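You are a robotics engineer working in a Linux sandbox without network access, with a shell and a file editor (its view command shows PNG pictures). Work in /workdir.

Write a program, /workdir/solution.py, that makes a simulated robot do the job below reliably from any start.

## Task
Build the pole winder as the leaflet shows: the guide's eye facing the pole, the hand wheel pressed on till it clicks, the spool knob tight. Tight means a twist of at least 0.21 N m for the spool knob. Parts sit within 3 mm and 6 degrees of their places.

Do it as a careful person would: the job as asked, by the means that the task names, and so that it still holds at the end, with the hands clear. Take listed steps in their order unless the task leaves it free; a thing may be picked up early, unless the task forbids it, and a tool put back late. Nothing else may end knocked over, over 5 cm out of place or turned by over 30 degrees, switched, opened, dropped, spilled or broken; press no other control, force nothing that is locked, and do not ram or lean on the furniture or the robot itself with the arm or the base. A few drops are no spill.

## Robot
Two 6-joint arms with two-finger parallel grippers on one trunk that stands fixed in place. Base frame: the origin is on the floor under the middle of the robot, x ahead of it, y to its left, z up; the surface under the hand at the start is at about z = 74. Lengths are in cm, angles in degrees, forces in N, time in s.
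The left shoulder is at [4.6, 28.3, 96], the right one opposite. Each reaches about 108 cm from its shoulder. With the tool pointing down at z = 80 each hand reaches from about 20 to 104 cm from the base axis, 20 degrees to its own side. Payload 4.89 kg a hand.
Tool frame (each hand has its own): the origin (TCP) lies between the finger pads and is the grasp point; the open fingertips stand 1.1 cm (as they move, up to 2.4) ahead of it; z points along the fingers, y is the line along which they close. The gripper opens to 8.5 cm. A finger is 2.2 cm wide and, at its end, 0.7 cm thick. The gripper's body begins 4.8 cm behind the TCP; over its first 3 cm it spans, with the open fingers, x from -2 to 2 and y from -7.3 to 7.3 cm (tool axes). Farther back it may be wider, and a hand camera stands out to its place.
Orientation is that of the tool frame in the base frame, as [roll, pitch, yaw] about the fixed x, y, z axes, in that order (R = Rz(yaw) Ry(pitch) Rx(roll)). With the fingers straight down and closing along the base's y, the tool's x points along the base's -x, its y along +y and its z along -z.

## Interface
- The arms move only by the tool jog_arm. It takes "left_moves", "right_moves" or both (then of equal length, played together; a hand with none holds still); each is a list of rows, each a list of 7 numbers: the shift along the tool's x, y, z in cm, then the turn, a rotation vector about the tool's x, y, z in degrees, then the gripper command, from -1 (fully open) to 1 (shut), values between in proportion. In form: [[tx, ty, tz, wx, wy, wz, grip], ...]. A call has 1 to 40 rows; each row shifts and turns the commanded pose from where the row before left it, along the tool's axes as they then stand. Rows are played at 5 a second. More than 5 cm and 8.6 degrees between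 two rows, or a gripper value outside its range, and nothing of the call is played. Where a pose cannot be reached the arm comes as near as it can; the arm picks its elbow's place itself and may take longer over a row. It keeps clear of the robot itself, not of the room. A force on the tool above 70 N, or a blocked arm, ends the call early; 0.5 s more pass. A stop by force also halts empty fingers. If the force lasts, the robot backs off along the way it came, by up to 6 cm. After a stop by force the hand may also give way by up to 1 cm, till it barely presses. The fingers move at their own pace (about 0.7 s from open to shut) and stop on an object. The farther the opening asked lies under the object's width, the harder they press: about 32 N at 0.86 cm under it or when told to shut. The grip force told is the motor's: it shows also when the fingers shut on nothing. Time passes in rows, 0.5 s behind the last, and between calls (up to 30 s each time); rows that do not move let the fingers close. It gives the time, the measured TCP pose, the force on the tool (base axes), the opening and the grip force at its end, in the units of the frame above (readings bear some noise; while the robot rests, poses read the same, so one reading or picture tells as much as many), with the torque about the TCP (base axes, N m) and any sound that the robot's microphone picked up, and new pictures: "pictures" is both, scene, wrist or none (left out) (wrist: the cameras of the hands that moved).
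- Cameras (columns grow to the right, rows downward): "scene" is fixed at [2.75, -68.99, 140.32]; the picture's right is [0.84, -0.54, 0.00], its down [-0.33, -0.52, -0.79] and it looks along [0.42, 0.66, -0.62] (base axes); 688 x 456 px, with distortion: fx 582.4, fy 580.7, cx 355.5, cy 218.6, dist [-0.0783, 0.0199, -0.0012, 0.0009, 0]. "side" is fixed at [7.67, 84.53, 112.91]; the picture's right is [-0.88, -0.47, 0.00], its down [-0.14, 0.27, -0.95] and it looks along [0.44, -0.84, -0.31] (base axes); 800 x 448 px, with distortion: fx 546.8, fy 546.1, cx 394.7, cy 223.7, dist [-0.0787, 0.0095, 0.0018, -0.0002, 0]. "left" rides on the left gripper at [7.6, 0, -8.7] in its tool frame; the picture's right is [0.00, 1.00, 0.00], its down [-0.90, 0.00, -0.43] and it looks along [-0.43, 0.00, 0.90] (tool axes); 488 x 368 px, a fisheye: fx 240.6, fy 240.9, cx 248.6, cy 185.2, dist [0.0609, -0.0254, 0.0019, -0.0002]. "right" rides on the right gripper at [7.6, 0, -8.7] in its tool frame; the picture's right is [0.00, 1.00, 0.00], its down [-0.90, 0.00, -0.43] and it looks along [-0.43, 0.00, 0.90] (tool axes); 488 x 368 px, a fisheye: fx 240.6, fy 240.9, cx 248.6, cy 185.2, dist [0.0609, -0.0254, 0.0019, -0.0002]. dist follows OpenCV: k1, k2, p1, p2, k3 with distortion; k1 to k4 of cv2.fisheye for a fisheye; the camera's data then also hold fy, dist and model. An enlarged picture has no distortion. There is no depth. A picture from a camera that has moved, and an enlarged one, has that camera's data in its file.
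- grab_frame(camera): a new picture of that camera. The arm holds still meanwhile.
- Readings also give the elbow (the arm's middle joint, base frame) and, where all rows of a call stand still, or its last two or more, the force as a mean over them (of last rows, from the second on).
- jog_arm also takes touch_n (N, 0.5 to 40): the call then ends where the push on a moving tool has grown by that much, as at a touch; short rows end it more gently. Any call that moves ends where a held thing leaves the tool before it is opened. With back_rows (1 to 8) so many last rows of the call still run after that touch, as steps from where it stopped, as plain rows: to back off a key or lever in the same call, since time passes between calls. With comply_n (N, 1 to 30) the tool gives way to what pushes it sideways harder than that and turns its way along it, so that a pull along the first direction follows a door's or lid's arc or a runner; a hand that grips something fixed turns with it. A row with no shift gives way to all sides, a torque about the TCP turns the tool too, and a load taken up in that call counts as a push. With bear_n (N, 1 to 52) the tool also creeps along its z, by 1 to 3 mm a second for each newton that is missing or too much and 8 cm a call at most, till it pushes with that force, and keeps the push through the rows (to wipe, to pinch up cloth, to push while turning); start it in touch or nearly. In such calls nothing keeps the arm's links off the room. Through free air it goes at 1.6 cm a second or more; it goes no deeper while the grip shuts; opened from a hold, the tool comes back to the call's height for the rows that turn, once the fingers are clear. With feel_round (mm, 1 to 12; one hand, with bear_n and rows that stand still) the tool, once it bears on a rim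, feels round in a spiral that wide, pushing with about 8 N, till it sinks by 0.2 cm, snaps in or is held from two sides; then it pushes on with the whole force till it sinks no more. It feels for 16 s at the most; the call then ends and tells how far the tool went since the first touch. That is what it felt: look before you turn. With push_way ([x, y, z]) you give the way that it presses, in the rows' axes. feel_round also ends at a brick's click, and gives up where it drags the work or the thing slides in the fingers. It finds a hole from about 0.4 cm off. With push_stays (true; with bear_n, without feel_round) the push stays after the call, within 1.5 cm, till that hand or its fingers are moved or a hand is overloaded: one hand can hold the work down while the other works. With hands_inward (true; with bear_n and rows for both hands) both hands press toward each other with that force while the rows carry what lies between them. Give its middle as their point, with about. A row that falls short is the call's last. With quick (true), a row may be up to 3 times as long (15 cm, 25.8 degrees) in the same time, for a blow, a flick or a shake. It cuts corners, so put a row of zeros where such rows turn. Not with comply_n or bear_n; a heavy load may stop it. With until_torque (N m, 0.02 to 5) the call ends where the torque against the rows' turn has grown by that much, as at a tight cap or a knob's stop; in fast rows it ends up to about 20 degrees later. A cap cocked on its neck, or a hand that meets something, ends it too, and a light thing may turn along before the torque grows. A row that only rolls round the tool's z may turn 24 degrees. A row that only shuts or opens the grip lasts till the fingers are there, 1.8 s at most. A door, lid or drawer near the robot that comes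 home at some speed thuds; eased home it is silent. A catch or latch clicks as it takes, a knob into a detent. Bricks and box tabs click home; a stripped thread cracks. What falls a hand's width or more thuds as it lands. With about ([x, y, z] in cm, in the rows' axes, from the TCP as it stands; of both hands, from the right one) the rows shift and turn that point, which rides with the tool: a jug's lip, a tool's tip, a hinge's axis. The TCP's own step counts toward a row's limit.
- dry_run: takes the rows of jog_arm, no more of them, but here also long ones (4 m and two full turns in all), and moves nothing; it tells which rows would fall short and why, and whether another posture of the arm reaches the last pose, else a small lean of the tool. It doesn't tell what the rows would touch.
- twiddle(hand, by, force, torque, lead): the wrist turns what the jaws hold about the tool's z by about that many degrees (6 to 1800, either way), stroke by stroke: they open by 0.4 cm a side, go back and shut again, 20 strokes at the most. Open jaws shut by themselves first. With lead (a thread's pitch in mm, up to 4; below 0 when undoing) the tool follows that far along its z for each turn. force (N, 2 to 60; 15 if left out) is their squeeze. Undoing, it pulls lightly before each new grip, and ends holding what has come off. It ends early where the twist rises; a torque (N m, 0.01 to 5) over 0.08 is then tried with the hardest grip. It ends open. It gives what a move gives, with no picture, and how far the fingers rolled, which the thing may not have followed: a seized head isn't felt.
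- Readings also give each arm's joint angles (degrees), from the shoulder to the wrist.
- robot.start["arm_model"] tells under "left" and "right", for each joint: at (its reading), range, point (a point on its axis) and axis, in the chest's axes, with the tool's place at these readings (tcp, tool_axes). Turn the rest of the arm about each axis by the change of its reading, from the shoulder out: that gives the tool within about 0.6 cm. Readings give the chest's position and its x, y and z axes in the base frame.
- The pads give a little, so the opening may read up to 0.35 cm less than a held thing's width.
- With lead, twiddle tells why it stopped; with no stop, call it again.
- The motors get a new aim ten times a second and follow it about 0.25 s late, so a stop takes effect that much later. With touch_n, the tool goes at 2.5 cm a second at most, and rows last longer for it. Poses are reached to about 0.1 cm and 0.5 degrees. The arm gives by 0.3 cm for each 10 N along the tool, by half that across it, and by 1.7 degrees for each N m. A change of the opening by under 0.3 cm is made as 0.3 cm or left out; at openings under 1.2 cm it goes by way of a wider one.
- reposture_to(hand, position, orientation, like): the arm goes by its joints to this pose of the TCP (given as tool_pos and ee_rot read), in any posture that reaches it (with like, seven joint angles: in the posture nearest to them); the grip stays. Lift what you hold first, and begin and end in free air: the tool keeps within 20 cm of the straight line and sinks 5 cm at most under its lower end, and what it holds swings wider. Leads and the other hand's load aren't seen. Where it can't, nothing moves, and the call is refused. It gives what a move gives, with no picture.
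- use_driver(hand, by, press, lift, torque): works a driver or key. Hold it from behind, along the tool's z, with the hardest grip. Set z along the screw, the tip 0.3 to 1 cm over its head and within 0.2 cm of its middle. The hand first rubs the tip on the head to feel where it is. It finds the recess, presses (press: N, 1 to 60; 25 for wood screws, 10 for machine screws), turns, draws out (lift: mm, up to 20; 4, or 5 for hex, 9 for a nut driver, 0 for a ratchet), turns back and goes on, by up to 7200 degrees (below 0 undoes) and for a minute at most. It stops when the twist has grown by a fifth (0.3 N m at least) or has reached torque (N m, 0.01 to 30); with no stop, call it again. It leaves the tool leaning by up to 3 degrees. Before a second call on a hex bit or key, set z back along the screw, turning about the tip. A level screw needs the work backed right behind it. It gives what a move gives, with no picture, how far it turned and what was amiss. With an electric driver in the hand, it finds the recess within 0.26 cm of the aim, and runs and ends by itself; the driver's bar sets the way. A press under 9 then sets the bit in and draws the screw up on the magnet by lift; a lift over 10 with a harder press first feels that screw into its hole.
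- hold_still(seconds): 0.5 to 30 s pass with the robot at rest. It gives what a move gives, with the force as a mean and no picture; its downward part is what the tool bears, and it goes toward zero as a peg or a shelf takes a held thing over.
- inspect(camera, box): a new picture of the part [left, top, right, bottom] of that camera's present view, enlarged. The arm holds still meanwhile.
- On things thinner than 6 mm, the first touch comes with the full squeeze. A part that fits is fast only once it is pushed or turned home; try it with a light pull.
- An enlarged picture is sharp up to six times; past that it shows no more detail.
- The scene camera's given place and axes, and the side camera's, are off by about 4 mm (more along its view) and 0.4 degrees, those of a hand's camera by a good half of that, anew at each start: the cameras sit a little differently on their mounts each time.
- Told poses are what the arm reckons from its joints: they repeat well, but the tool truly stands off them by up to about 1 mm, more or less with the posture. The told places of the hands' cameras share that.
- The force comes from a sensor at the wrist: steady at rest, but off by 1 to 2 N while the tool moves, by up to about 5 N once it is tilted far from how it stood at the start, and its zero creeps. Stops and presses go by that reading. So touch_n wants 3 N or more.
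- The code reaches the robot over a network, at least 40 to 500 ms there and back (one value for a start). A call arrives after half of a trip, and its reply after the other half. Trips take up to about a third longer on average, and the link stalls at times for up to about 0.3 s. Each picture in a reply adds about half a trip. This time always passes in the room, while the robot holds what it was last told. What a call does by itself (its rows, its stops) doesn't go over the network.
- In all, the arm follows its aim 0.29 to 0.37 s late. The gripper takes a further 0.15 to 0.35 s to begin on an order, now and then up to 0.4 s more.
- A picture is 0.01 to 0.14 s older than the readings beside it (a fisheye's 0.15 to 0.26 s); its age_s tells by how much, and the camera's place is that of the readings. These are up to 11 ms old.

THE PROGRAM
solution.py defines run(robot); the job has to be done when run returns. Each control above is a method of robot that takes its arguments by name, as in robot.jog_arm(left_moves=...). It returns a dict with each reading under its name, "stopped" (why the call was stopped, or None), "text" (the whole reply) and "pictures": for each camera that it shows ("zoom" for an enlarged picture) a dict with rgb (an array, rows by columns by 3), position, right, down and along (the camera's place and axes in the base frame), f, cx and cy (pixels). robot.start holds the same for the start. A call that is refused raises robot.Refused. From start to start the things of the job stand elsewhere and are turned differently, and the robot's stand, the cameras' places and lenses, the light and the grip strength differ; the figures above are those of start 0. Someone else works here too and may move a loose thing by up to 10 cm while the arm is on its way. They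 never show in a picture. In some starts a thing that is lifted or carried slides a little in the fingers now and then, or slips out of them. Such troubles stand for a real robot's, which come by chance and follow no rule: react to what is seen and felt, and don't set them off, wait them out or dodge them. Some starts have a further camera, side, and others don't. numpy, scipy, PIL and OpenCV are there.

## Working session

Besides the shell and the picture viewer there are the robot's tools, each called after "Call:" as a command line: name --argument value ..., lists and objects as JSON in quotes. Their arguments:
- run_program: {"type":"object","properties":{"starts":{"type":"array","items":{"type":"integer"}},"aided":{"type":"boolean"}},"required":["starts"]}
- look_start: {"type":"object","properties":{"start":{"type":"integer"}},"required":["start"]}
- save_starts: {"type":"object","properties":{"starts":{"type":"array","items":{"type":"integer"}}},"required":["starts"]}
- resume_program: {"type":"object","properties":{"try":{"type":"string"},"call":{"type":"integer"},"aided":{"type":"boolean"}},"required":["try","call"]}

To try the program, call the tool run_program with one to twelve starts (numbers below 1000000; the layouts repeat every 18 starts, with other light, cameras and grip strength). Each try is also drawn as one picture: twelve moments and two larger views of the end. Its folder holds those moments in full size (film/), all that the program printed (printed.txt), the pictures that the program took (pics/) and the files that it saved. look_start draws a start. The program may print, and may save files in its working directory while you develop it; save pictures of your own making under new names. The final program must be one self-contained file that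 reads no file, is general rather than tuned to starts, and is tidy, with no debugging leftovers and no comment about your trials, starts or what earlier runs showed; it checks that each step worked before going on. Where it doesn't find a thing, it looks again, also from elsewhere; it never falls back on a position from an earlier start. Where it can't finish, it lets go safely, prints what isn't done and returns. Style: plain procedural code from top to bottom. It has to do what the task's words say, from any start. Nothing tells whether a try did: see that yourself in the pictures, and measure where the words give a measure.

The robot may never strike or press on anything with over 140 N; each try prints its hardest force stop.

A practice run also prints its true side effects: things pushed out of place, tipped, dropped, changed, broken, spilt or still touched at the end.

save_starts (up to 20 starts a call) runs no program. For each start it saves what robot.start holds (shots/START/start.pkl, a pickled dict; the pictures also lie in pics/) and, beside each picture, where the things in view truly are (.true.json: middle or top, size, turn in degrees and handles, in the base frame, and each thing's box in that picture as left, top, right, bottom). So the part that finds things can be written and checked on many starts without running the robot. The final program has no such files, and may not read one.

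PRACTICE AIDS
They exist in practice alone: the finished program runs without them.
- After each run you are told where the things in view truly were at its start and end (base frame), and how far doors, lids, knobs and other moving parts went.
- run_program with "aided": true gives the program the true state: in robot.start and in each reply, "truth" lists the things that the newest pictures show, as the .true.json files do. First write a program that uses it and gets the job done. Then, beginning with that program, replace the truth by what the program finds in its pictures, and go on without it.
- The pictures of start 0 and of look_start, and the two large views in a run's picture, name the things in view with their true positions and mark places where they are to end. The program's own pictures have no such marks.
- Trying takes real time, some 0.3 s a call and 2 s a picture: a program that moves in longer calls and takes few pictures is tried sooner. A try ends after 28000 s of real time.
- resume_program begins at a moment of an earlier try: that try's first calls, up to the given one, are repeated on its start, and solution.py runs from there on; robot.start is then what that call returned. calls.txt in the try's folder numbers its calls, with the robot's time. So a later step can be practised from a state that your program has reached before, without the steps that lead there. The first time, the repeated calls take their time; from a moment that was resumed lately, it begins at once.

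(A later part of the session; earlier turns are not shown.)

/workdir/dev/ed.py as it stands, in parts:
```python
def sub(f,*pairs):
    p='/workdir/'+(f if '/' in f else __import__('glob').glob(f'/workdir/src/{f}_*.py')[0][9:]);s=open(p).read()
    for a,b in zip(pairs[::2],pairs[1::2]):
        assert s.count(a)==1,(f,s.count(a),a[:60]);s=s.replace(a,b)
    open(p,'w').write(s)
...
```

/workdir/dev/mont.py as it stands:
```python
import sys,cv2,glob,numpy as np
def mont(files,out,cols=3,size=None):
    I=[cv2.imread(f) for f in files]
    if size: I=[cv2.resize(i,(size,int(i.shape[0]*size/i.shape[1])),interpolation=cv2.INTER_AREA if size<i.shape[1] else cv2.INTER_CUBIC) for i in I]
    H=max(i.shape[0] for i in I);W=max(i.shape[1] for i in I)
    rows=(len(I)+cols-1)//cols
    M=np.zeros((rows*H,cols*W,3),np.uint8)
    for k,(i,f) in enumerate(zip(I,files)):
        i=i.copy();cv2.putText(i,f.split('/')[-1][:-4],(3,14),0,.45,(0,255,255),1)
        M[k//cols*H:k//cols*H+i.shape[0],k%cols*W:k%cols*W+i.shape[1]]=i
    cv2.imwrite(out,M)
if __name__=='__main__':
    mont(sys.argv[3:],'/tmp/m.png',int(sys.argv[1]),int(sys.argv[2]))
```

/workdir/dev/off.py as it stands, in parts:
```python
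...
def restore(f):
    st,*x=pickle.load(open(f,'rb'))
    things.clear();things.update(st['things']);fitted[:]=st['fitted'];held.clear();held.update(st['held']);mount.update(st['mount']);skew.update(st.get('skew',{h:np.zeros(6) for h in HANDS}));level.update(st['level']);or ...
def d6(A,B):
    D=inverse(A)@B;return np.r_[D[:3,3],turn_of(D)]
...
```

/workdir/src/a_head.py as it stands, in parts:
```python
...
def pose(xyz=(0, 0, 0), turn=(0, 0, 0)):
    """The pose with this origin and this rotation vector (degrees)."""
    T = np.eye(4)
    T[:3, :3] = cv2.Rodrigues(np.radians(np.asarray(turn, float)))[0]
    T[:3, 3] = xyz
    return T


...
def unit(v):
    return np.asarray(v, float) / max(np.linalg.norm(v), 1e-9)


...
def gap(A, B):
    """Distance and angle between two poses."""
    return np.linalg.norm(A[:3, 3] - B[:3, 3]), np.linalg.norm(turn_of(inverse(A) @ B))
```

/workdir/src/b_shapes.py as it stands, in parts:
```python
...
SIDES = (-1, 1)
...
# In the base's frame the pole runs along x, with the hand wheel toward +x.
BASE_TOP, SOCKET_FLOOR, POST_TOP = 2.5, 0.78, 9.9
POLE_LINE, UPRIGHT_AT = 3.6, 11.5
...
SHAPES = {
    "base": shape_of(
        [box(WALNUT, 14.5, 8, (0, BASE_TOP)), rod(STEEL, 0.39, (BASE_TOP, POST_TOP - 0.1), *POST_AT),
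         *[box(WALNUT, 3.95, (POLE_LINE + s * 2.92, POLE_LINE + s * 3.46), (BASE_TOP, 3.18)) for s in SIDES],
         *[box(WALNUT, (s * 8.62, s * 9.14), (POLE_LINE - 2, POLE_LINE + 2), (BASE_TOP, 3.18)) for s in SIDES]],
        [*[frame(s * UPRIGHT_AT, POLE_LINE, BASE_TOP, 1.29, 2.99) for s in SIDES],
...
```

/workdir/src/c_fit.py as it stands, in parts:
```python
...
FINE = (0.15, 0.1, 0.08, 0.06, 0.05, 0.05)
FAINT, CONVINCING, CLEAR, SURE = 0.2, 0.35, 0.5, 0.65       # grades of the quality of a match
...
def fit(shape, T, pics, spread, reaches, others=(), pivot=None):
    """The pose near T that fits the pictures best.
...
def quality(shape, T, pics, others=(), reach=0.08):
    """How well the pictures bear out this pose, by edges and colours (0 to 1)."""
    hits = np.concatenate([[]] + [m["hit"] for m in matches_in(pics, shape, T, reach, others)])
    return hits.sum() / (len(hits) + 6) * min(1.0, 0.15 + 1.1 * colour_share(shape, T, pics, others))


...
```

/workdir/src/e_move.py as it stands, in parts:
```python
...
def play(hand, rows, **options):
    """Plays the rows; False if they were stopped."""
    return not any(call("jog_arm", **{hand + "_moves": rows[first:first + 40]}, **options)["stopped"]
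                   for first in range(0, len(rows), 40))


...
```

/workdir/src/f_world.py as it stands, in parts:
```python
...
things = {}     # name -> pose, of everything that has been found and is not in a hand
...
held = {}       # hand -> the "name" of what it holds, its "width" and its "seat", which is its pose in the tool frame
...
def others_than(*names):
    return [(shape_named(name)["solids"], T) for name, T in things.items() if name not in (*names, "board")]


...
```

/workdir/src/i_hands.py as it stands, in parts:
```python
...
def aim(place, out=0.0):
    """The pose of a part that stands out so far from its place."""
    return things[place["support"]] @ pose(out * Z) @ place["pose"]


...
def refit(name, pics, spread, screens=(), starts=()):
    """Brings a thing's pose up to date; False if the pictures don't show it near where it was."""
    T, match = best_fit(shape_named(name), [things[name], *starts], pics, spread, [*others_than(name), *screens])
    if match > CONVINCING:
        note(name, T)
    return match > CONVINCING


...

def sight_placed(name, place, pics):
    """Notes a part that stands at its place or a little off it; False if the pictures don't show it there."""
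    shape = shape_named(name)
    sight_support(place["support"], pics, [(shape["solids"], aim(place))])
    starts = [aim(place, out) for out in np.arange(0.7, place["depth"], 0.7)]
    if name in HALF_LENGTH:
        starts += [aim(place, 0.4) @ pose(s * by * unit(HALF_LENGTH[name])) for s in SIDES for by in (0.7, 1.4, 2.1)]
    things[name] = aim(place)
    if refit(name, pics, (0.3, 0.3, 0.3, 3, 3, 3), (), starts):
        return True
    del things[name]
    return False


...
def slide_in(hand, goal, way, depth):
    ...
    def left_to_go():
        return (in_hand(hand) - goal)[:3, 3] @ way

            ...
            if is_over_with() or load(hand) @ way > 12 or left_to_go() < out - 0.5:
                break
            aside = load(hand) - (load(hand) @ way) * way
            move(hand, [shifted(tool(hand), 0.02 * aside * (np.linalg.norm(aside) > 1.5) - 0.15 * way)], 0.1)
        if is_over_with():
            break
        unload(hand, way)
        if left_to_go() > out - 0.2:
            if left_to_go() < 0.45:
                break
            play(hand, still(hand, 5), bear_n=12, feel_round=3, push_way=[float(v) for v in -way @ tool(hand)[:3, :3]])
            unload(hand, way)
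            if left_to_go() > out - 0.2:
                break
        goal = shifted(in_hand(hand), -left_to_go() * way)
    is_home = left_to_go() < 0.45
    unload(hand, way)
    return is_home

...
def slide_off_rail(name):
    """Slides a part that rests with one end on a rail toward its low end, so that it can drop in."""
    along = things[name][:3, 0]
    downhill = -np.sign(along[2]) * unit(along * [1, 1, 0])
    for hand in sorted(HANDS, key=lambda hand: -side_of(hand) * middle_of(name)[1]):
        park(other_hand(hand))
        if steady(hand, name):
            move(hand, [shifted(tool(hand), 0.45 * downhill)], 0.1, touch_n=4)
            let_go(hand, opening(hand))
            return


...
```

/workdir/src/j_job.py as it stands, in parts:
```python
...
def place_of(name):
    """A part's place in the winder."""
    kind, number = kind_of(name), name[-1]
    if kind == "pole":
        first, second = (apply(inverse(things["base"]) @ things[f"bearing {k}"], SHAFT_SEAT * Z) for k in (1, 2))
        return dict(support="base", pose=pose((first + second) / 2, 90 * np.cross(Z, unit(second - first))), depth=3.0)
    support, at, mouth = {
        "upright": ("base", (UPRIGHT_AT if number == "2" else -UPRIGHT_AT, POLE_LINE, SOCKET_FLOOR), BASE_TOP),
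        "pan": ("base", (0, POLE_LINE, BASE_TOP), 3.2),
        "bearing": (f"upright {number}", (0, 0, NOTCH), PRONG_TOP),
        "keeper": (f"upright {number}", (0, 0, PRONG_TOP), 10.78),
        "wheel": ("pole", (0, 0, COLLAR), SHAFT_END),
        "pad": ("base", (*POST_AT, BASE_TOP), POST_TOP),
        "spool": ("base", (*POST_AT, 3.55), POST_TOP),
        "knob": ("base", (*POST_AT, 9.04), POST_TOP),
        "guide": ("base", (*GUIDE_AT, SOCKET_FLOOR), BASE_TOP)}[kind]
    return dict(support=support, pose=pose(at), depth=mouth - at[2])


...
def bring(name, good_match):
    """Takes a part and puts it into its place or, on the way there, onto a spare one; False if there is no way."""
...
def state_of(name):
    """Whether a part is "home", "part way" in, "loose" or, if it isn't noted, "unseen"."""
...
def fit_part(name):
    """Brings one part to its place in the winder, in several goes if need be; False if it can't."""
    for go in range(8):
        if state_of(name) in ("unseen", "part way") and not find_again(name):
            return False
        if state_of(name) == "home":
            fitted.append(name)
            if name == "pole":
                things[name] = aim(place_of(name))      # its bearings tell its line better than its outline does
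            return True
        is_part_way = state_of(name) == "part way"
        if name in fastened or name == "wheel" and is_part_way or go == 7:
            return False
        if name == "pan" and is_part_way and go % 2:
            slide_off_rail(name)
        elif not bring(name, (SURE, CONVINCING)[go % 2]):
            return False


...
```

```bash
cd /workdir && for d in runs/02[4678]_*; do echo "$d: $(awk '/PLAN pan/,/DONE pan|FAILED pan/' $d/log.txt | grep -E 'slide_in|trace|refit pan|BIAS|OFF RAIL' | sed -E 's/^ *[0-9]+ +[0-9]+ +//' | tr '\n' ';' | tr -s ' ' | cut -c1-420)"; done
```

```text
runs/024_start128: slide_in True [-0.06 0.04 -0.04 0.04 0.01 -0.24];refit pan q 0.92 [ 0.02 0.01 -0.15 -0.51 0.41 -0.04];
runs/024_start129: slide_in True [ 0.02 0. -0.01 0.1 -0.19 0.09];refit pan q 0.88 [ 0.02 0.02 -0.03 0.76 -0.36 0.18];
runs/024_start132: slide_in True [0. 0. 0.05 0.12 0.21 0.26];refit pan q 0.90 [-0.05 -0.04 0.08 0.14 0.36 0.24];
runs/024_start133: trace 0.28:2/1 0.26:4/1 0.25:10/1 0.25:13/2 0.27:2/1;slide_in True [ 0.03 0.01 0.27 -0.06 -0.41 0.06];refit pan q 0.89 [ 0.03 0.04 0.34 -0.05 -3.14 0.03];refit pan q 0.92 [ 0.39 0.04 0.43 0.72 -1.74 0.07];trace 0.31:1/0 0.31:5/0 0.30:8/2 0.29:10/1 0.29:13/1 0.31:3/1;slide_in True [ 0.04 -0. 0.31 0.09 -0.17 -0.2 ];refit pan q 0.91 [ 0.07 -0.03 0.34 -0.13 -2.43 -0.27];refit pan q 0.90 [ 0.22 -0.05 0.27 -0. -3.14 -0.25]
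runs/024_start134: slide_in True [ 0.01 -0.02 0.01 -0.3 0.3 0.05];refit pan q 0.94 [ 0.03 -0.06 0.03 -0.08 -0.04 -0. ];
runs/024_start135: slide_in True [-0. -0.01 0.09 -0.21 0.07 0.06];refit pan q 0.91 [-0.01 -0.01 0.09 0.1 -0.15 -0.06];
runs/024_start140: slide_in True [-0.04 0.02 0. -0.18 -0.05 0.19];refit pan q 0.82 [ 0.04 -0.02 -0.02 -0.84 0.41 0.05];
runs/024_start142: slide_in True [-0.03 -0.02 -0.12 0.06 0.02 -0.15];refit pan q 0.88 [ 0.01 -0. -0.09 0.6 0.37 -0.27];
runs/024_start143: slide_in True [ 0.08 -0.01 0.02 0.02 0.07 -0.29];refit pan q 0.86 [ 0.03 -0.04 0.05 1.25 0.09 -0.15];
runs/026_start152: slide_in True [-0. 0.02 -0.31 0.06 0.09 0.09];refit pan q 0.86 [ 0.07 -0.03 -0.01 -0.94 0.27 0.21];
runs/026_start153: slide_in True [-0.01 0.02 0.08 0.04 -0.13 0.09];refit pan q 0.90 [-0.02 0.03 0.09 -0.08 -0.14 0.07];
runs/026_start154: slide_in True [ 0.03 0.02 0.07 -0.16 -0.09 -0.14];refit pan q 0.91 [-0.06 -0.02 0.05 -1.33 -0.12 -0.09];
runs/026_start155: slide_in True [ 0.09 -0.04 0.08 -0.01 -0.08 0.04];refit pan q 0.90 [ 0.06 -0.03 0.1 -0.09 -0.06 0.07];
runs/026_start156: slide_in True [-0.07 0.01 0.01 -0.17 0.3 0.38];refit pan q 0.93 [ 0.04 0.02 0.07 -0.01 0.21 0.46];
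runs/026_start157: slide_in True [ 0.01 0.01 0.04 0.15 -0.08 0.13];refit pan q 0.89 [-0.01 -0.05 0.07 -1.35 -0.21 0.55];
runs/026_start158: slide_in True [-0.04 -0.04 0.04 -0.12 -0.03 -0.08];refit pan q 0.93 [-0.01 -0.02 0.06 -0.18 -0.17 0.07];
runs/026_start159: slide_in True [0. 0. 0.06 0.1 0.05 0.24];refit pan q 0.93 [-0.06 0.03 0.07 0.73 0.04 0.31];
runs/026_start160: trace 0.68:1/1 0.68:3/1 0.67:6/1 0.65:12/3 0.58:13/3 0.61:4/0 -0.02:3/1 -0.04:6/0 -0.03:4/0;slide_in True [-0.01 0.21 -0.03 0.69 0.12 0.13];refit pan q 0.88 [-0.04 0.05 -0.05 0.13 -0.58 -0. ];
runs/027_start161: slide_in True [-0.04 0.02 0.02 0.02 0.12 -0.19];refit pan q 0.91 [ 0.09 -0.01 -0.08 -0.9 0.08 -0.16];
runs/027_start162: trace 0.15:1/1 0.15:5/1 0.15:8/0 0.14:10/1 0.15:4/0 0.15:1/0;slide_in True [-0.05 0.06 0.15 -0.04 0.06 -0.26];refit pan q 0.87 [-0.1 -0.04 0.26 -1.27 1.9 -0.65];
runs/027_start163: trace 0.09:6/0 0.09:6/0 0.10:1/1;slide_in True [ 0.05 0.05 0.1 0.06 0.19 -0.09];refit pan q 0.94 [-0.06 0.03 0.08 -0.07 0. 0.05];
runs/027_start164: trace 0.41:1/1 0.41:4/1 0.40:8/1 0.40:10/2 0.40:13/3 0.41:3/1;slide_in True [-0.1 0.05 0.41 -0.16 -0.03 -0.24];refit pan q 0.82 [ 0.07 -0.01 0.29 -0.4 -2.08 -0.55];refit pan q 0.84 [ 0.13 0.03 0.3 -0.51 -1.47 -0.67];trace 0.41:1/2 0.43:4/2 0.40:8/2 0.39:10/0 0.39:14/5 0.41:4/3 0.42:1/2;slide_in True [ 0.07 0.05 0.42 0.17 0.01 -0.1 ];refit pan q 0.81 [-0.08 0.01 0.24 -0.33 2.18 -0.54];
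runs/027_start165: trace 0.47:2/1 0.47:3/0 0.47:7/1 0.46:9/2 0.46:12/1 0.47:5/1 0.46:3/0 -0.04:6/4 -0.04:12/3 -0.04:4/5 -0.04:3/6;slide_in True [-0.03 0.04 -0.04 0.08 -0.03 -0.38];refit pan q 0.83 [-0.01 -0.03 0.09 0.11 0.2 -0.16];
runs/027_start166: slide_in True [ 0.03 0. -0.08 -0.23 -0.29 -0.14];refit pan q 0.96 [-0.01 0. 0.05 -0.03 0.05 -0.44];
runs/027_start167: slide_in True [-0.02 -0. 0.09 0.03 0.18 -0.1 ];refit pan q 0.85 [-0.01 0.03 0.05 1.76 0.45 -0.14];
runs/027_start168: slide_in True [ 0.01 -0.03 0.09 -0.07 0.23 0.09];refit pan q 0.94 [ 0.02 -0.03 0.03 0.05 0.71 0.09];
runs/027_start169: refit pan q 0.80 [ 0.11 -0.07 -0.15 0.11 -0.45 -0.28];slide_in True [-0.04 -0.01 0.07 -0.17 0.17 -0.08];refit pan q 0.88 [-0.12 -0.07 0.16 -0.33 0.26 -0.27];
runs/028_start156: BIAS pan;trace 0.35:1/0 0.35:5/1 0.32:7/1 0.32:10/0 0.32:12/1 0.32:5/1 0.37:2/1;slide_in True [-0.03 0. 0.37 0.04 0.13 0.15];refit pan q 0.90 [ 0.06 0.01 0.34 -0.32 -2.97 0.21];refit pan q 0.82 [ 0.13 -0.08 0.07 -0.26 -0.81 0.08];
runs/028_start164: BIAS pan;trace 0.68:1/0 0.67:3/1 0.67:8/2 0.66:10/1 0.66:15/1 0.67:4/0 0.68:2/1 -0.07:3/1 -0.07:6/2 -0.07:1/1;slide_in True [-0.21 0.17 -0.07 -0.08 0.05 0.61];refit pan q 0.88 [ 0.14 0.02 -0.1 -0.66 -0.21 -0.07];
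runs/028_start169: BIAS pan;trace 0.38:1/0 0.39:3/1 0.38:9/2 0.38:9/1 0.37:16/3 0.39:3/0;slide_in True [ 0.01 -0. 0.39 0.14 -0.18 0.02];refit pan q 0.90 [ 0.05 0.01 0.36 0.05 -2.83 -0. ];refit pan q 0.89 [ 0.17 -0.05 0.1 0.05 -3.65 0.15];OFF RAIL;refit pan q 0.88 [-0. -0.04 0.02 -0.16 -0.05 -0.05];
```

```bash
cd /workdir && python dev/mont.py 3 480 runs/028_start156/dbg/120_placedpan_?.jpg runs/028_start156/dbg/127_placedpan_?.jpg
```

```text
(no output)
```

View /tmp/m.png

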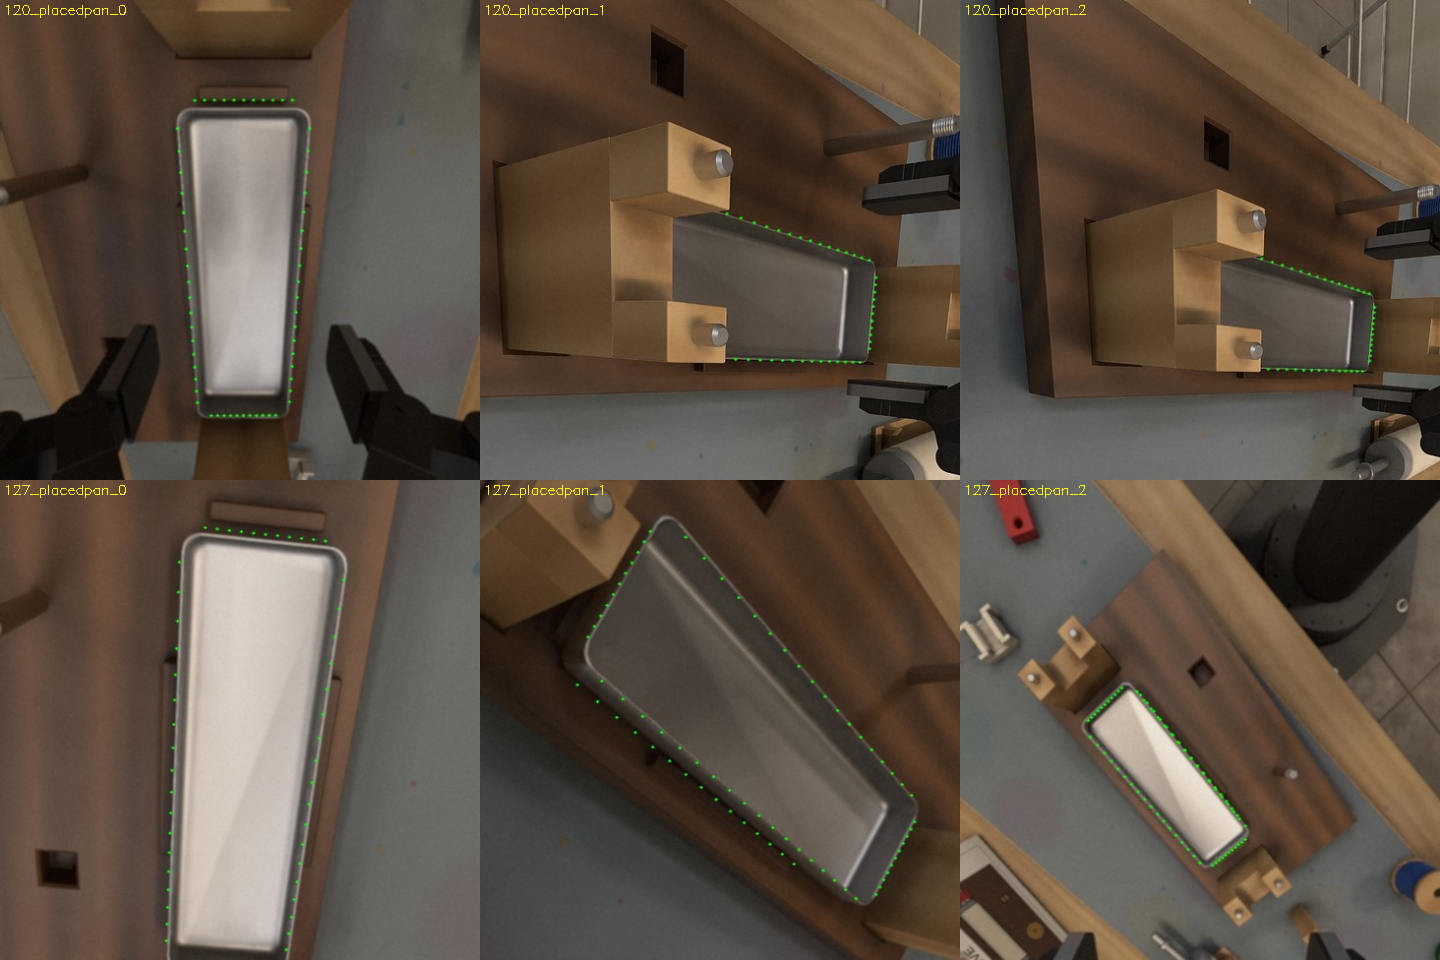

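```bash
cd /workdir && cat > dev/t_pan.py <<'E'
import sys
exec(open('dev/off.py').read())
for f in sorted(glob.glob('runs/02[4678]_*/dbg/*refitpan.pkl')):
    pics,=restore(f);sh=SHAPES['pan'];pl=place_of('pan');A=aim(pl);o=others_than('pan')
    out=[]
    for s in (-1,0,1):
        best=(0,None)
        for by in ((0.2,0.35,0.5) if s else (-.08,.08)):
            T0=A@pose((s*by if s else by,0,0.34*abs(s)),(0,-2.3*s,0))
            T=fit(sh,T0,pics,(0.1,0.1,0.05,0.5,0.2,0.5),FINE[1:],o,pivot=T0)
            q=quality(sh,T,pics,o,0.05)
            if q>best[0]:best=(q,T)
        out.append('%.2f x%5.2f'%(best[0],d6(A,best[1])[0]))
    print(f[5:17],f.split('/')[-1][:3],' | '.join(out))
E
export OMP_NUM_THREADS=1; time python dev/t_pan.py
```

```text
024_start128 105 0.68 x-0.07 | 0.82 x 0.03 | 0.60 x 0.10
024_start129 111 0.64 x-0.15 | 0.84 x 0.02 | 0.58 x 0.20
024_start132 105 0.73 x-0.44 | 0.89 x-0.05 | 0.80 x 0.13
024_start133 113 0.64 x-0.08 | 0.80 x 0.07 | 0.92 x 0.34
024_start133 120 0.74 x-0.31 | 0.69 x 0.05 | 0.90 x 0.37
024_start133 144 0.66 x-0.23 | 0.80 x 0.11 | 0.90 x 0.16
024_start133 151 0.76 x-0.16 | 0.79 x 0.21 | 0.94 x 0.27
024_start133 170 0.80 x-0.10 | 0.91 x-0.05 | 0.80 x 0.34
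024_start134 104 0.79 x-0.11 | 0.94 x 0.03 | 0.85 x 0.17
024_start135 110 0.73 x-0.17 | 0.87 x-0.03 | 0.80 x 0.16
024_start140 114 0.56 x-0.13 | 0.82 x 0.04 | 0.63 x 0.14
024_start142 141 0.54 x-0.14 | 0.87 x 0.01 | 0.59 x 0.08
024_start143 116 0.56 x-0.11 | 0.86 x 0.11 | 0.65 x 0.16
026_start152 104 0.60 x-0.11 | 0.84 x 0.08 | 0.69 x 0.18
026_start153 116 0.73 x-0.21 | 0.87 x 0.09 | 0.81 x 0.15
026_start154 105 0.61 x-0.09 | 0.90 x-0.06 | 0.58 x 0.28
026_start155 110 0.78 x-0.13 | 0.90 x 0.06 | 0.84 x 0.25
026_start156 106 0.75 x-0.14 | 0.92 x-0.07 | 0.80 x 0.35
026_start157 111 0.73 x-0.11 | 0.90 x-0.07 | 0.50 x 0.27
026_start158 110 0.73 x-0.17 | 0.90 x 0.07 | 0.79 x 0.14
026_start159 106 0.81 x-0.26 | 0.92 x-0.06 | 0.84 x 0.20
026_start160 135 0.73 x-0.07 | 0.86 x-0.05 | 0.61 x 0.10
027_start161 147 0.58 x-0.19 | 0.91 x 0.09 | 0.66 x 0.12
027_start162 134 0.87 x-0.19 | 0.68 x 0.05 | 0.53 x 0.15
027_start163 188 0.72 x-0.11 | 0.93 x-0.06 | 0.83 x 0.32
027_start164 180 0.46 x-0.62 | 0.69 x 0.06 | 0.77 x 0.23
027_start164 187 0.64 x-0.20 | 0.77 x 0.07 | 0.79 x 0.21
027_start164 212 0.78 x-0.32 | 0.65 x-0.07 | 0.39 x 0.68
027_start165 118 0.62 x-0.17 | 0.83 x 0.02 | 0.63 x 0.24
027_start166 135 0.79 x-0.14 | 0.96 x-0.01 | 0.84 x 0.13
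027_start167 230 0.73 x-0.13 | 0.84 x 0.02 | 0.58 x 0.09
027_start168 135 0.72 x-0.10 | 0.92 x-0.06 | 0.78 x 0.10
027_start169 163 0.09 x-0.38 | 0.09 x-0.09 | 0.05 x 0.34
027_start169 185 0.74 x-0.34 | 0.88 x-0.06 | 0.62 x 0.17
028_start156 120 0.66 x-0.46 | 0.71 x-0.02 | 0.92 x 0.31
028_start156 127 0.64 x-0.18 | 0.77 x 0.12 | 0.82 x 0.29
028_start164 122 0.57 x-0.12 | 0.87 x 0.14 | 0.55 x 0.20
028_start169 118 0.63 x-0.06 | 0.80 x-0.02 | 0.92 x 0.39
028_start169 125 0.74 x-0.38 | 0.73 x-0.27 | 0.86 x 0.37
028_start169 138 0.82 x-0.19 | 0.85 x-0.07 | 0.79 x 0.13
real	1m13.385s
user	0m44.939s
sys	0m1.039s
```

```bash
cd /workdir && cat dev/ed.py && cat > /tmp/e.py <<'E'
exec(open('dev/ed.py').read())
sub('i','''    if refit(name, pics, (0.3, 0.3, 0.3, 3, 3, 3), (), starts):
        return True
    del things[name]
    return False
''','''    if not refit(name, pics, (0.3, 0.3, 0.3, 3, 3, 3), (), starts):
        del things[name]
        return False
    far, turn = gap(things[name], aim(place))
    if name == "pan" and far < 0.6 and turn < 4.5:
        things[name] = pan_by_rails(place, pics)
    return True
''','''def sight_placed(name, place, pics):''','''def pan_by_rails(place, pics):
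    """The pan's pose, of those that its rails allow: level between them, or with one end on a rail."""
    shape, others = SHAPES["pan"], others_than("pan")
    slope = np.degrees(RAIL_HEIGHT / shape["size"][0])
    starts = [aim(place) @ pose(s * 0.08 * X) for s in SIDES]
    starts += [aim(place, RAIL_HEIGHT / 2) @ pose(s * x * X, -s * slope * Y) for s in SIDES for x in (0.2, 0.35, 0.5)]
    fits = [fit(shape, T, pics, (0.1, 0.1, 0.05, 0.5, 0.2, 0.5), FINE[1:], others, T) for T in starts]
    return max(fits, key=lambda T: quality(shape, T, pics, others, 0.05))


def sight_placed(name, place, pics):''',
'''            if left_to_go() < 0.45:
                break
            play(''','''            if left_to_go() < 0.45 and held[hand]["name"] != "pan":
                break
            play(''',
'''    """Slides a part that rests with one end on a rail toward its low end, so that it can drop in."""
    along = things[name][:3, 0]
    downhill = -np.sign(along[2]) * unit(along * [1, 1, 0])
''','''    """Slides a part that rests on a rail toward its low side, so that it can drop in."""
    axes = things["base"][:3, :2].T
    downhill = max([*axes, *-axes], key=lambda axis: axis @ things[name][:3, 2])
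''')
sub('b','BASE_TOP, SOCKET_FLOOR, POST_TOP = 2.5, 0.78, 9.9','BASE_TOP, SOCKET_FLOOR, POST_TOP, RAIL_HEIGHT = 2.5, 0.78, 9.9, 0.68\nRAILS = (BASE_TOP, BASE_TOP + RAIL_HEIGHT)',
'POLE_LINE + s * 3.46), (BASE_TOP, 3.18))','POLE_LINE + s * 3.46), RAILS)','POLE_LINE + 2), (BASE_TOP, 3.18))','POLE_LINE + 2), RAILS)')
sub('j','''    for go in range(8):
        if state_of(name) in''','''    for go in range(8):
        if name == "pan" and state_of(name) == "part way":
            slide_off_rail(name)
        if state_of(name) in''','''        is_part_way = state_of(name) == "part way"
        if name in fastened or name == "wheel" and is_part_way or go == 7:
            return False
        if name == "pan" and is_part_way and go % 2:
            slide_off_rail(name)
        elif not bring(name, (SURE, CONVINCING)[go % 2]):
            return False
''','''        is_stuck = name in fastened or name == "wheel" and state_of(name) == "part way"
        if is_stuck or go == 7 or not bring(name, (SURE, CONVINCING)[go % 2]):
            return False
''','"pan": ("base", (0, POLE_LINE, BASE_TOP), 3.2)','"pan": ("base", (0, POLE_LINE, BASE_TOP), RAILS[1])')
E
python /tmp/e.py && cat > dev/t_pan2.py <<'E'
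exec(open('dev/off.py').read())
for f in sorted(glob.glob('runs/02[4678]_*/dbg/*refitpan.pkl')):
    pics,=restore(f);pl=place_of('pan');sight_support=lambda *a:True
    ok=sight_placed('pan',pl,pics)
    print(f[5:17],f.split('/')[-1][:3],state_of('pan'),d6(aim(pl),things['pan']) if ok else '')
E
export OMP_NUM_THREADS=1; python dev/t_pan2.py | grep -v "home \[ *-\?0\.0" 
```

```text
def sub(f,*pairs):
    p='/workdir/'+(f if '/' in f else __import__('glob').glob(f'/workdir/src/{f}_*.py')[0][9:]);s=open(p).read()
    for a,b in zip(pairs[::2],pairs[1::2]):
        assert s.count(a)==1,(f,s.count(a),a[:60]);s=s.replace(a,b)
    open(p,'w').write(s)
def fn(f,name,new):
    """replace top-level function name by text new"""
    import re
    p='/workdir/'+(f if '/' in f else __import__('glob').glob(f'/workdir/src/{f}_*.py')[0][9:]);s=open(p).read()
    m=re.search(r'^def %s\(.*?(?=^\S|\Z)'%name,s,re.S|re.M);assert m,name
    s=s[:m.start()]+(new.strip('\n')+'\n\n\n' if new.strip() else '')+s[m.end():];open(p,'w').write(s)
024_start133 113 part way [ 0.34  0.04  0.38 -0.03 -2.15 -0.11]
024_start133 120 part way [ 0.37  0.03  0.39  0.42 -2.14  0.08]
024_start133 144 part way [ 0.16 -0.03  0.32 -0.05 -1.98 -0.27]
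024_start133 151 part way [ 0.27 -0.05  0.37 -0.04 -2.2  -0.24]
024_start143 116 home [ 0.11 -0.   -0.04  0.67  0.03  0.14]
027_start162 134 part way [-0.19 -0.01  0.22 -1.11  2.68 -0.18]
027_start164 180 part way [ 0.23 -0.    0.26 -0.5  -2.02 -0.36]
027_start164 187 part way [ 0.21  0.    0.28 -0.32 -2.35 -0.44]
027_start164 212 part way [-0.32  0.    0.26 -0.22  2.43 -0.25]
027_start169 163 unseen 
028_start156 120 part way [ 0.31  0.02  0.42  0.06 -2.58  0.17]
028_start156 127 part way [ 0.29 -0.02  0.36 -0.64 -1.94  0.19]
028_start164 122 home [ 0.14 -0.01 -0.09 -0.73 -0.17  0.02]
028_start169 118 part way [ 0.39  0.01  0.4   0.   -1.85 -0.01]
028_start169 125 part way [ 0.37  0.01  0.39  0.41 -2.12  0.01]
```

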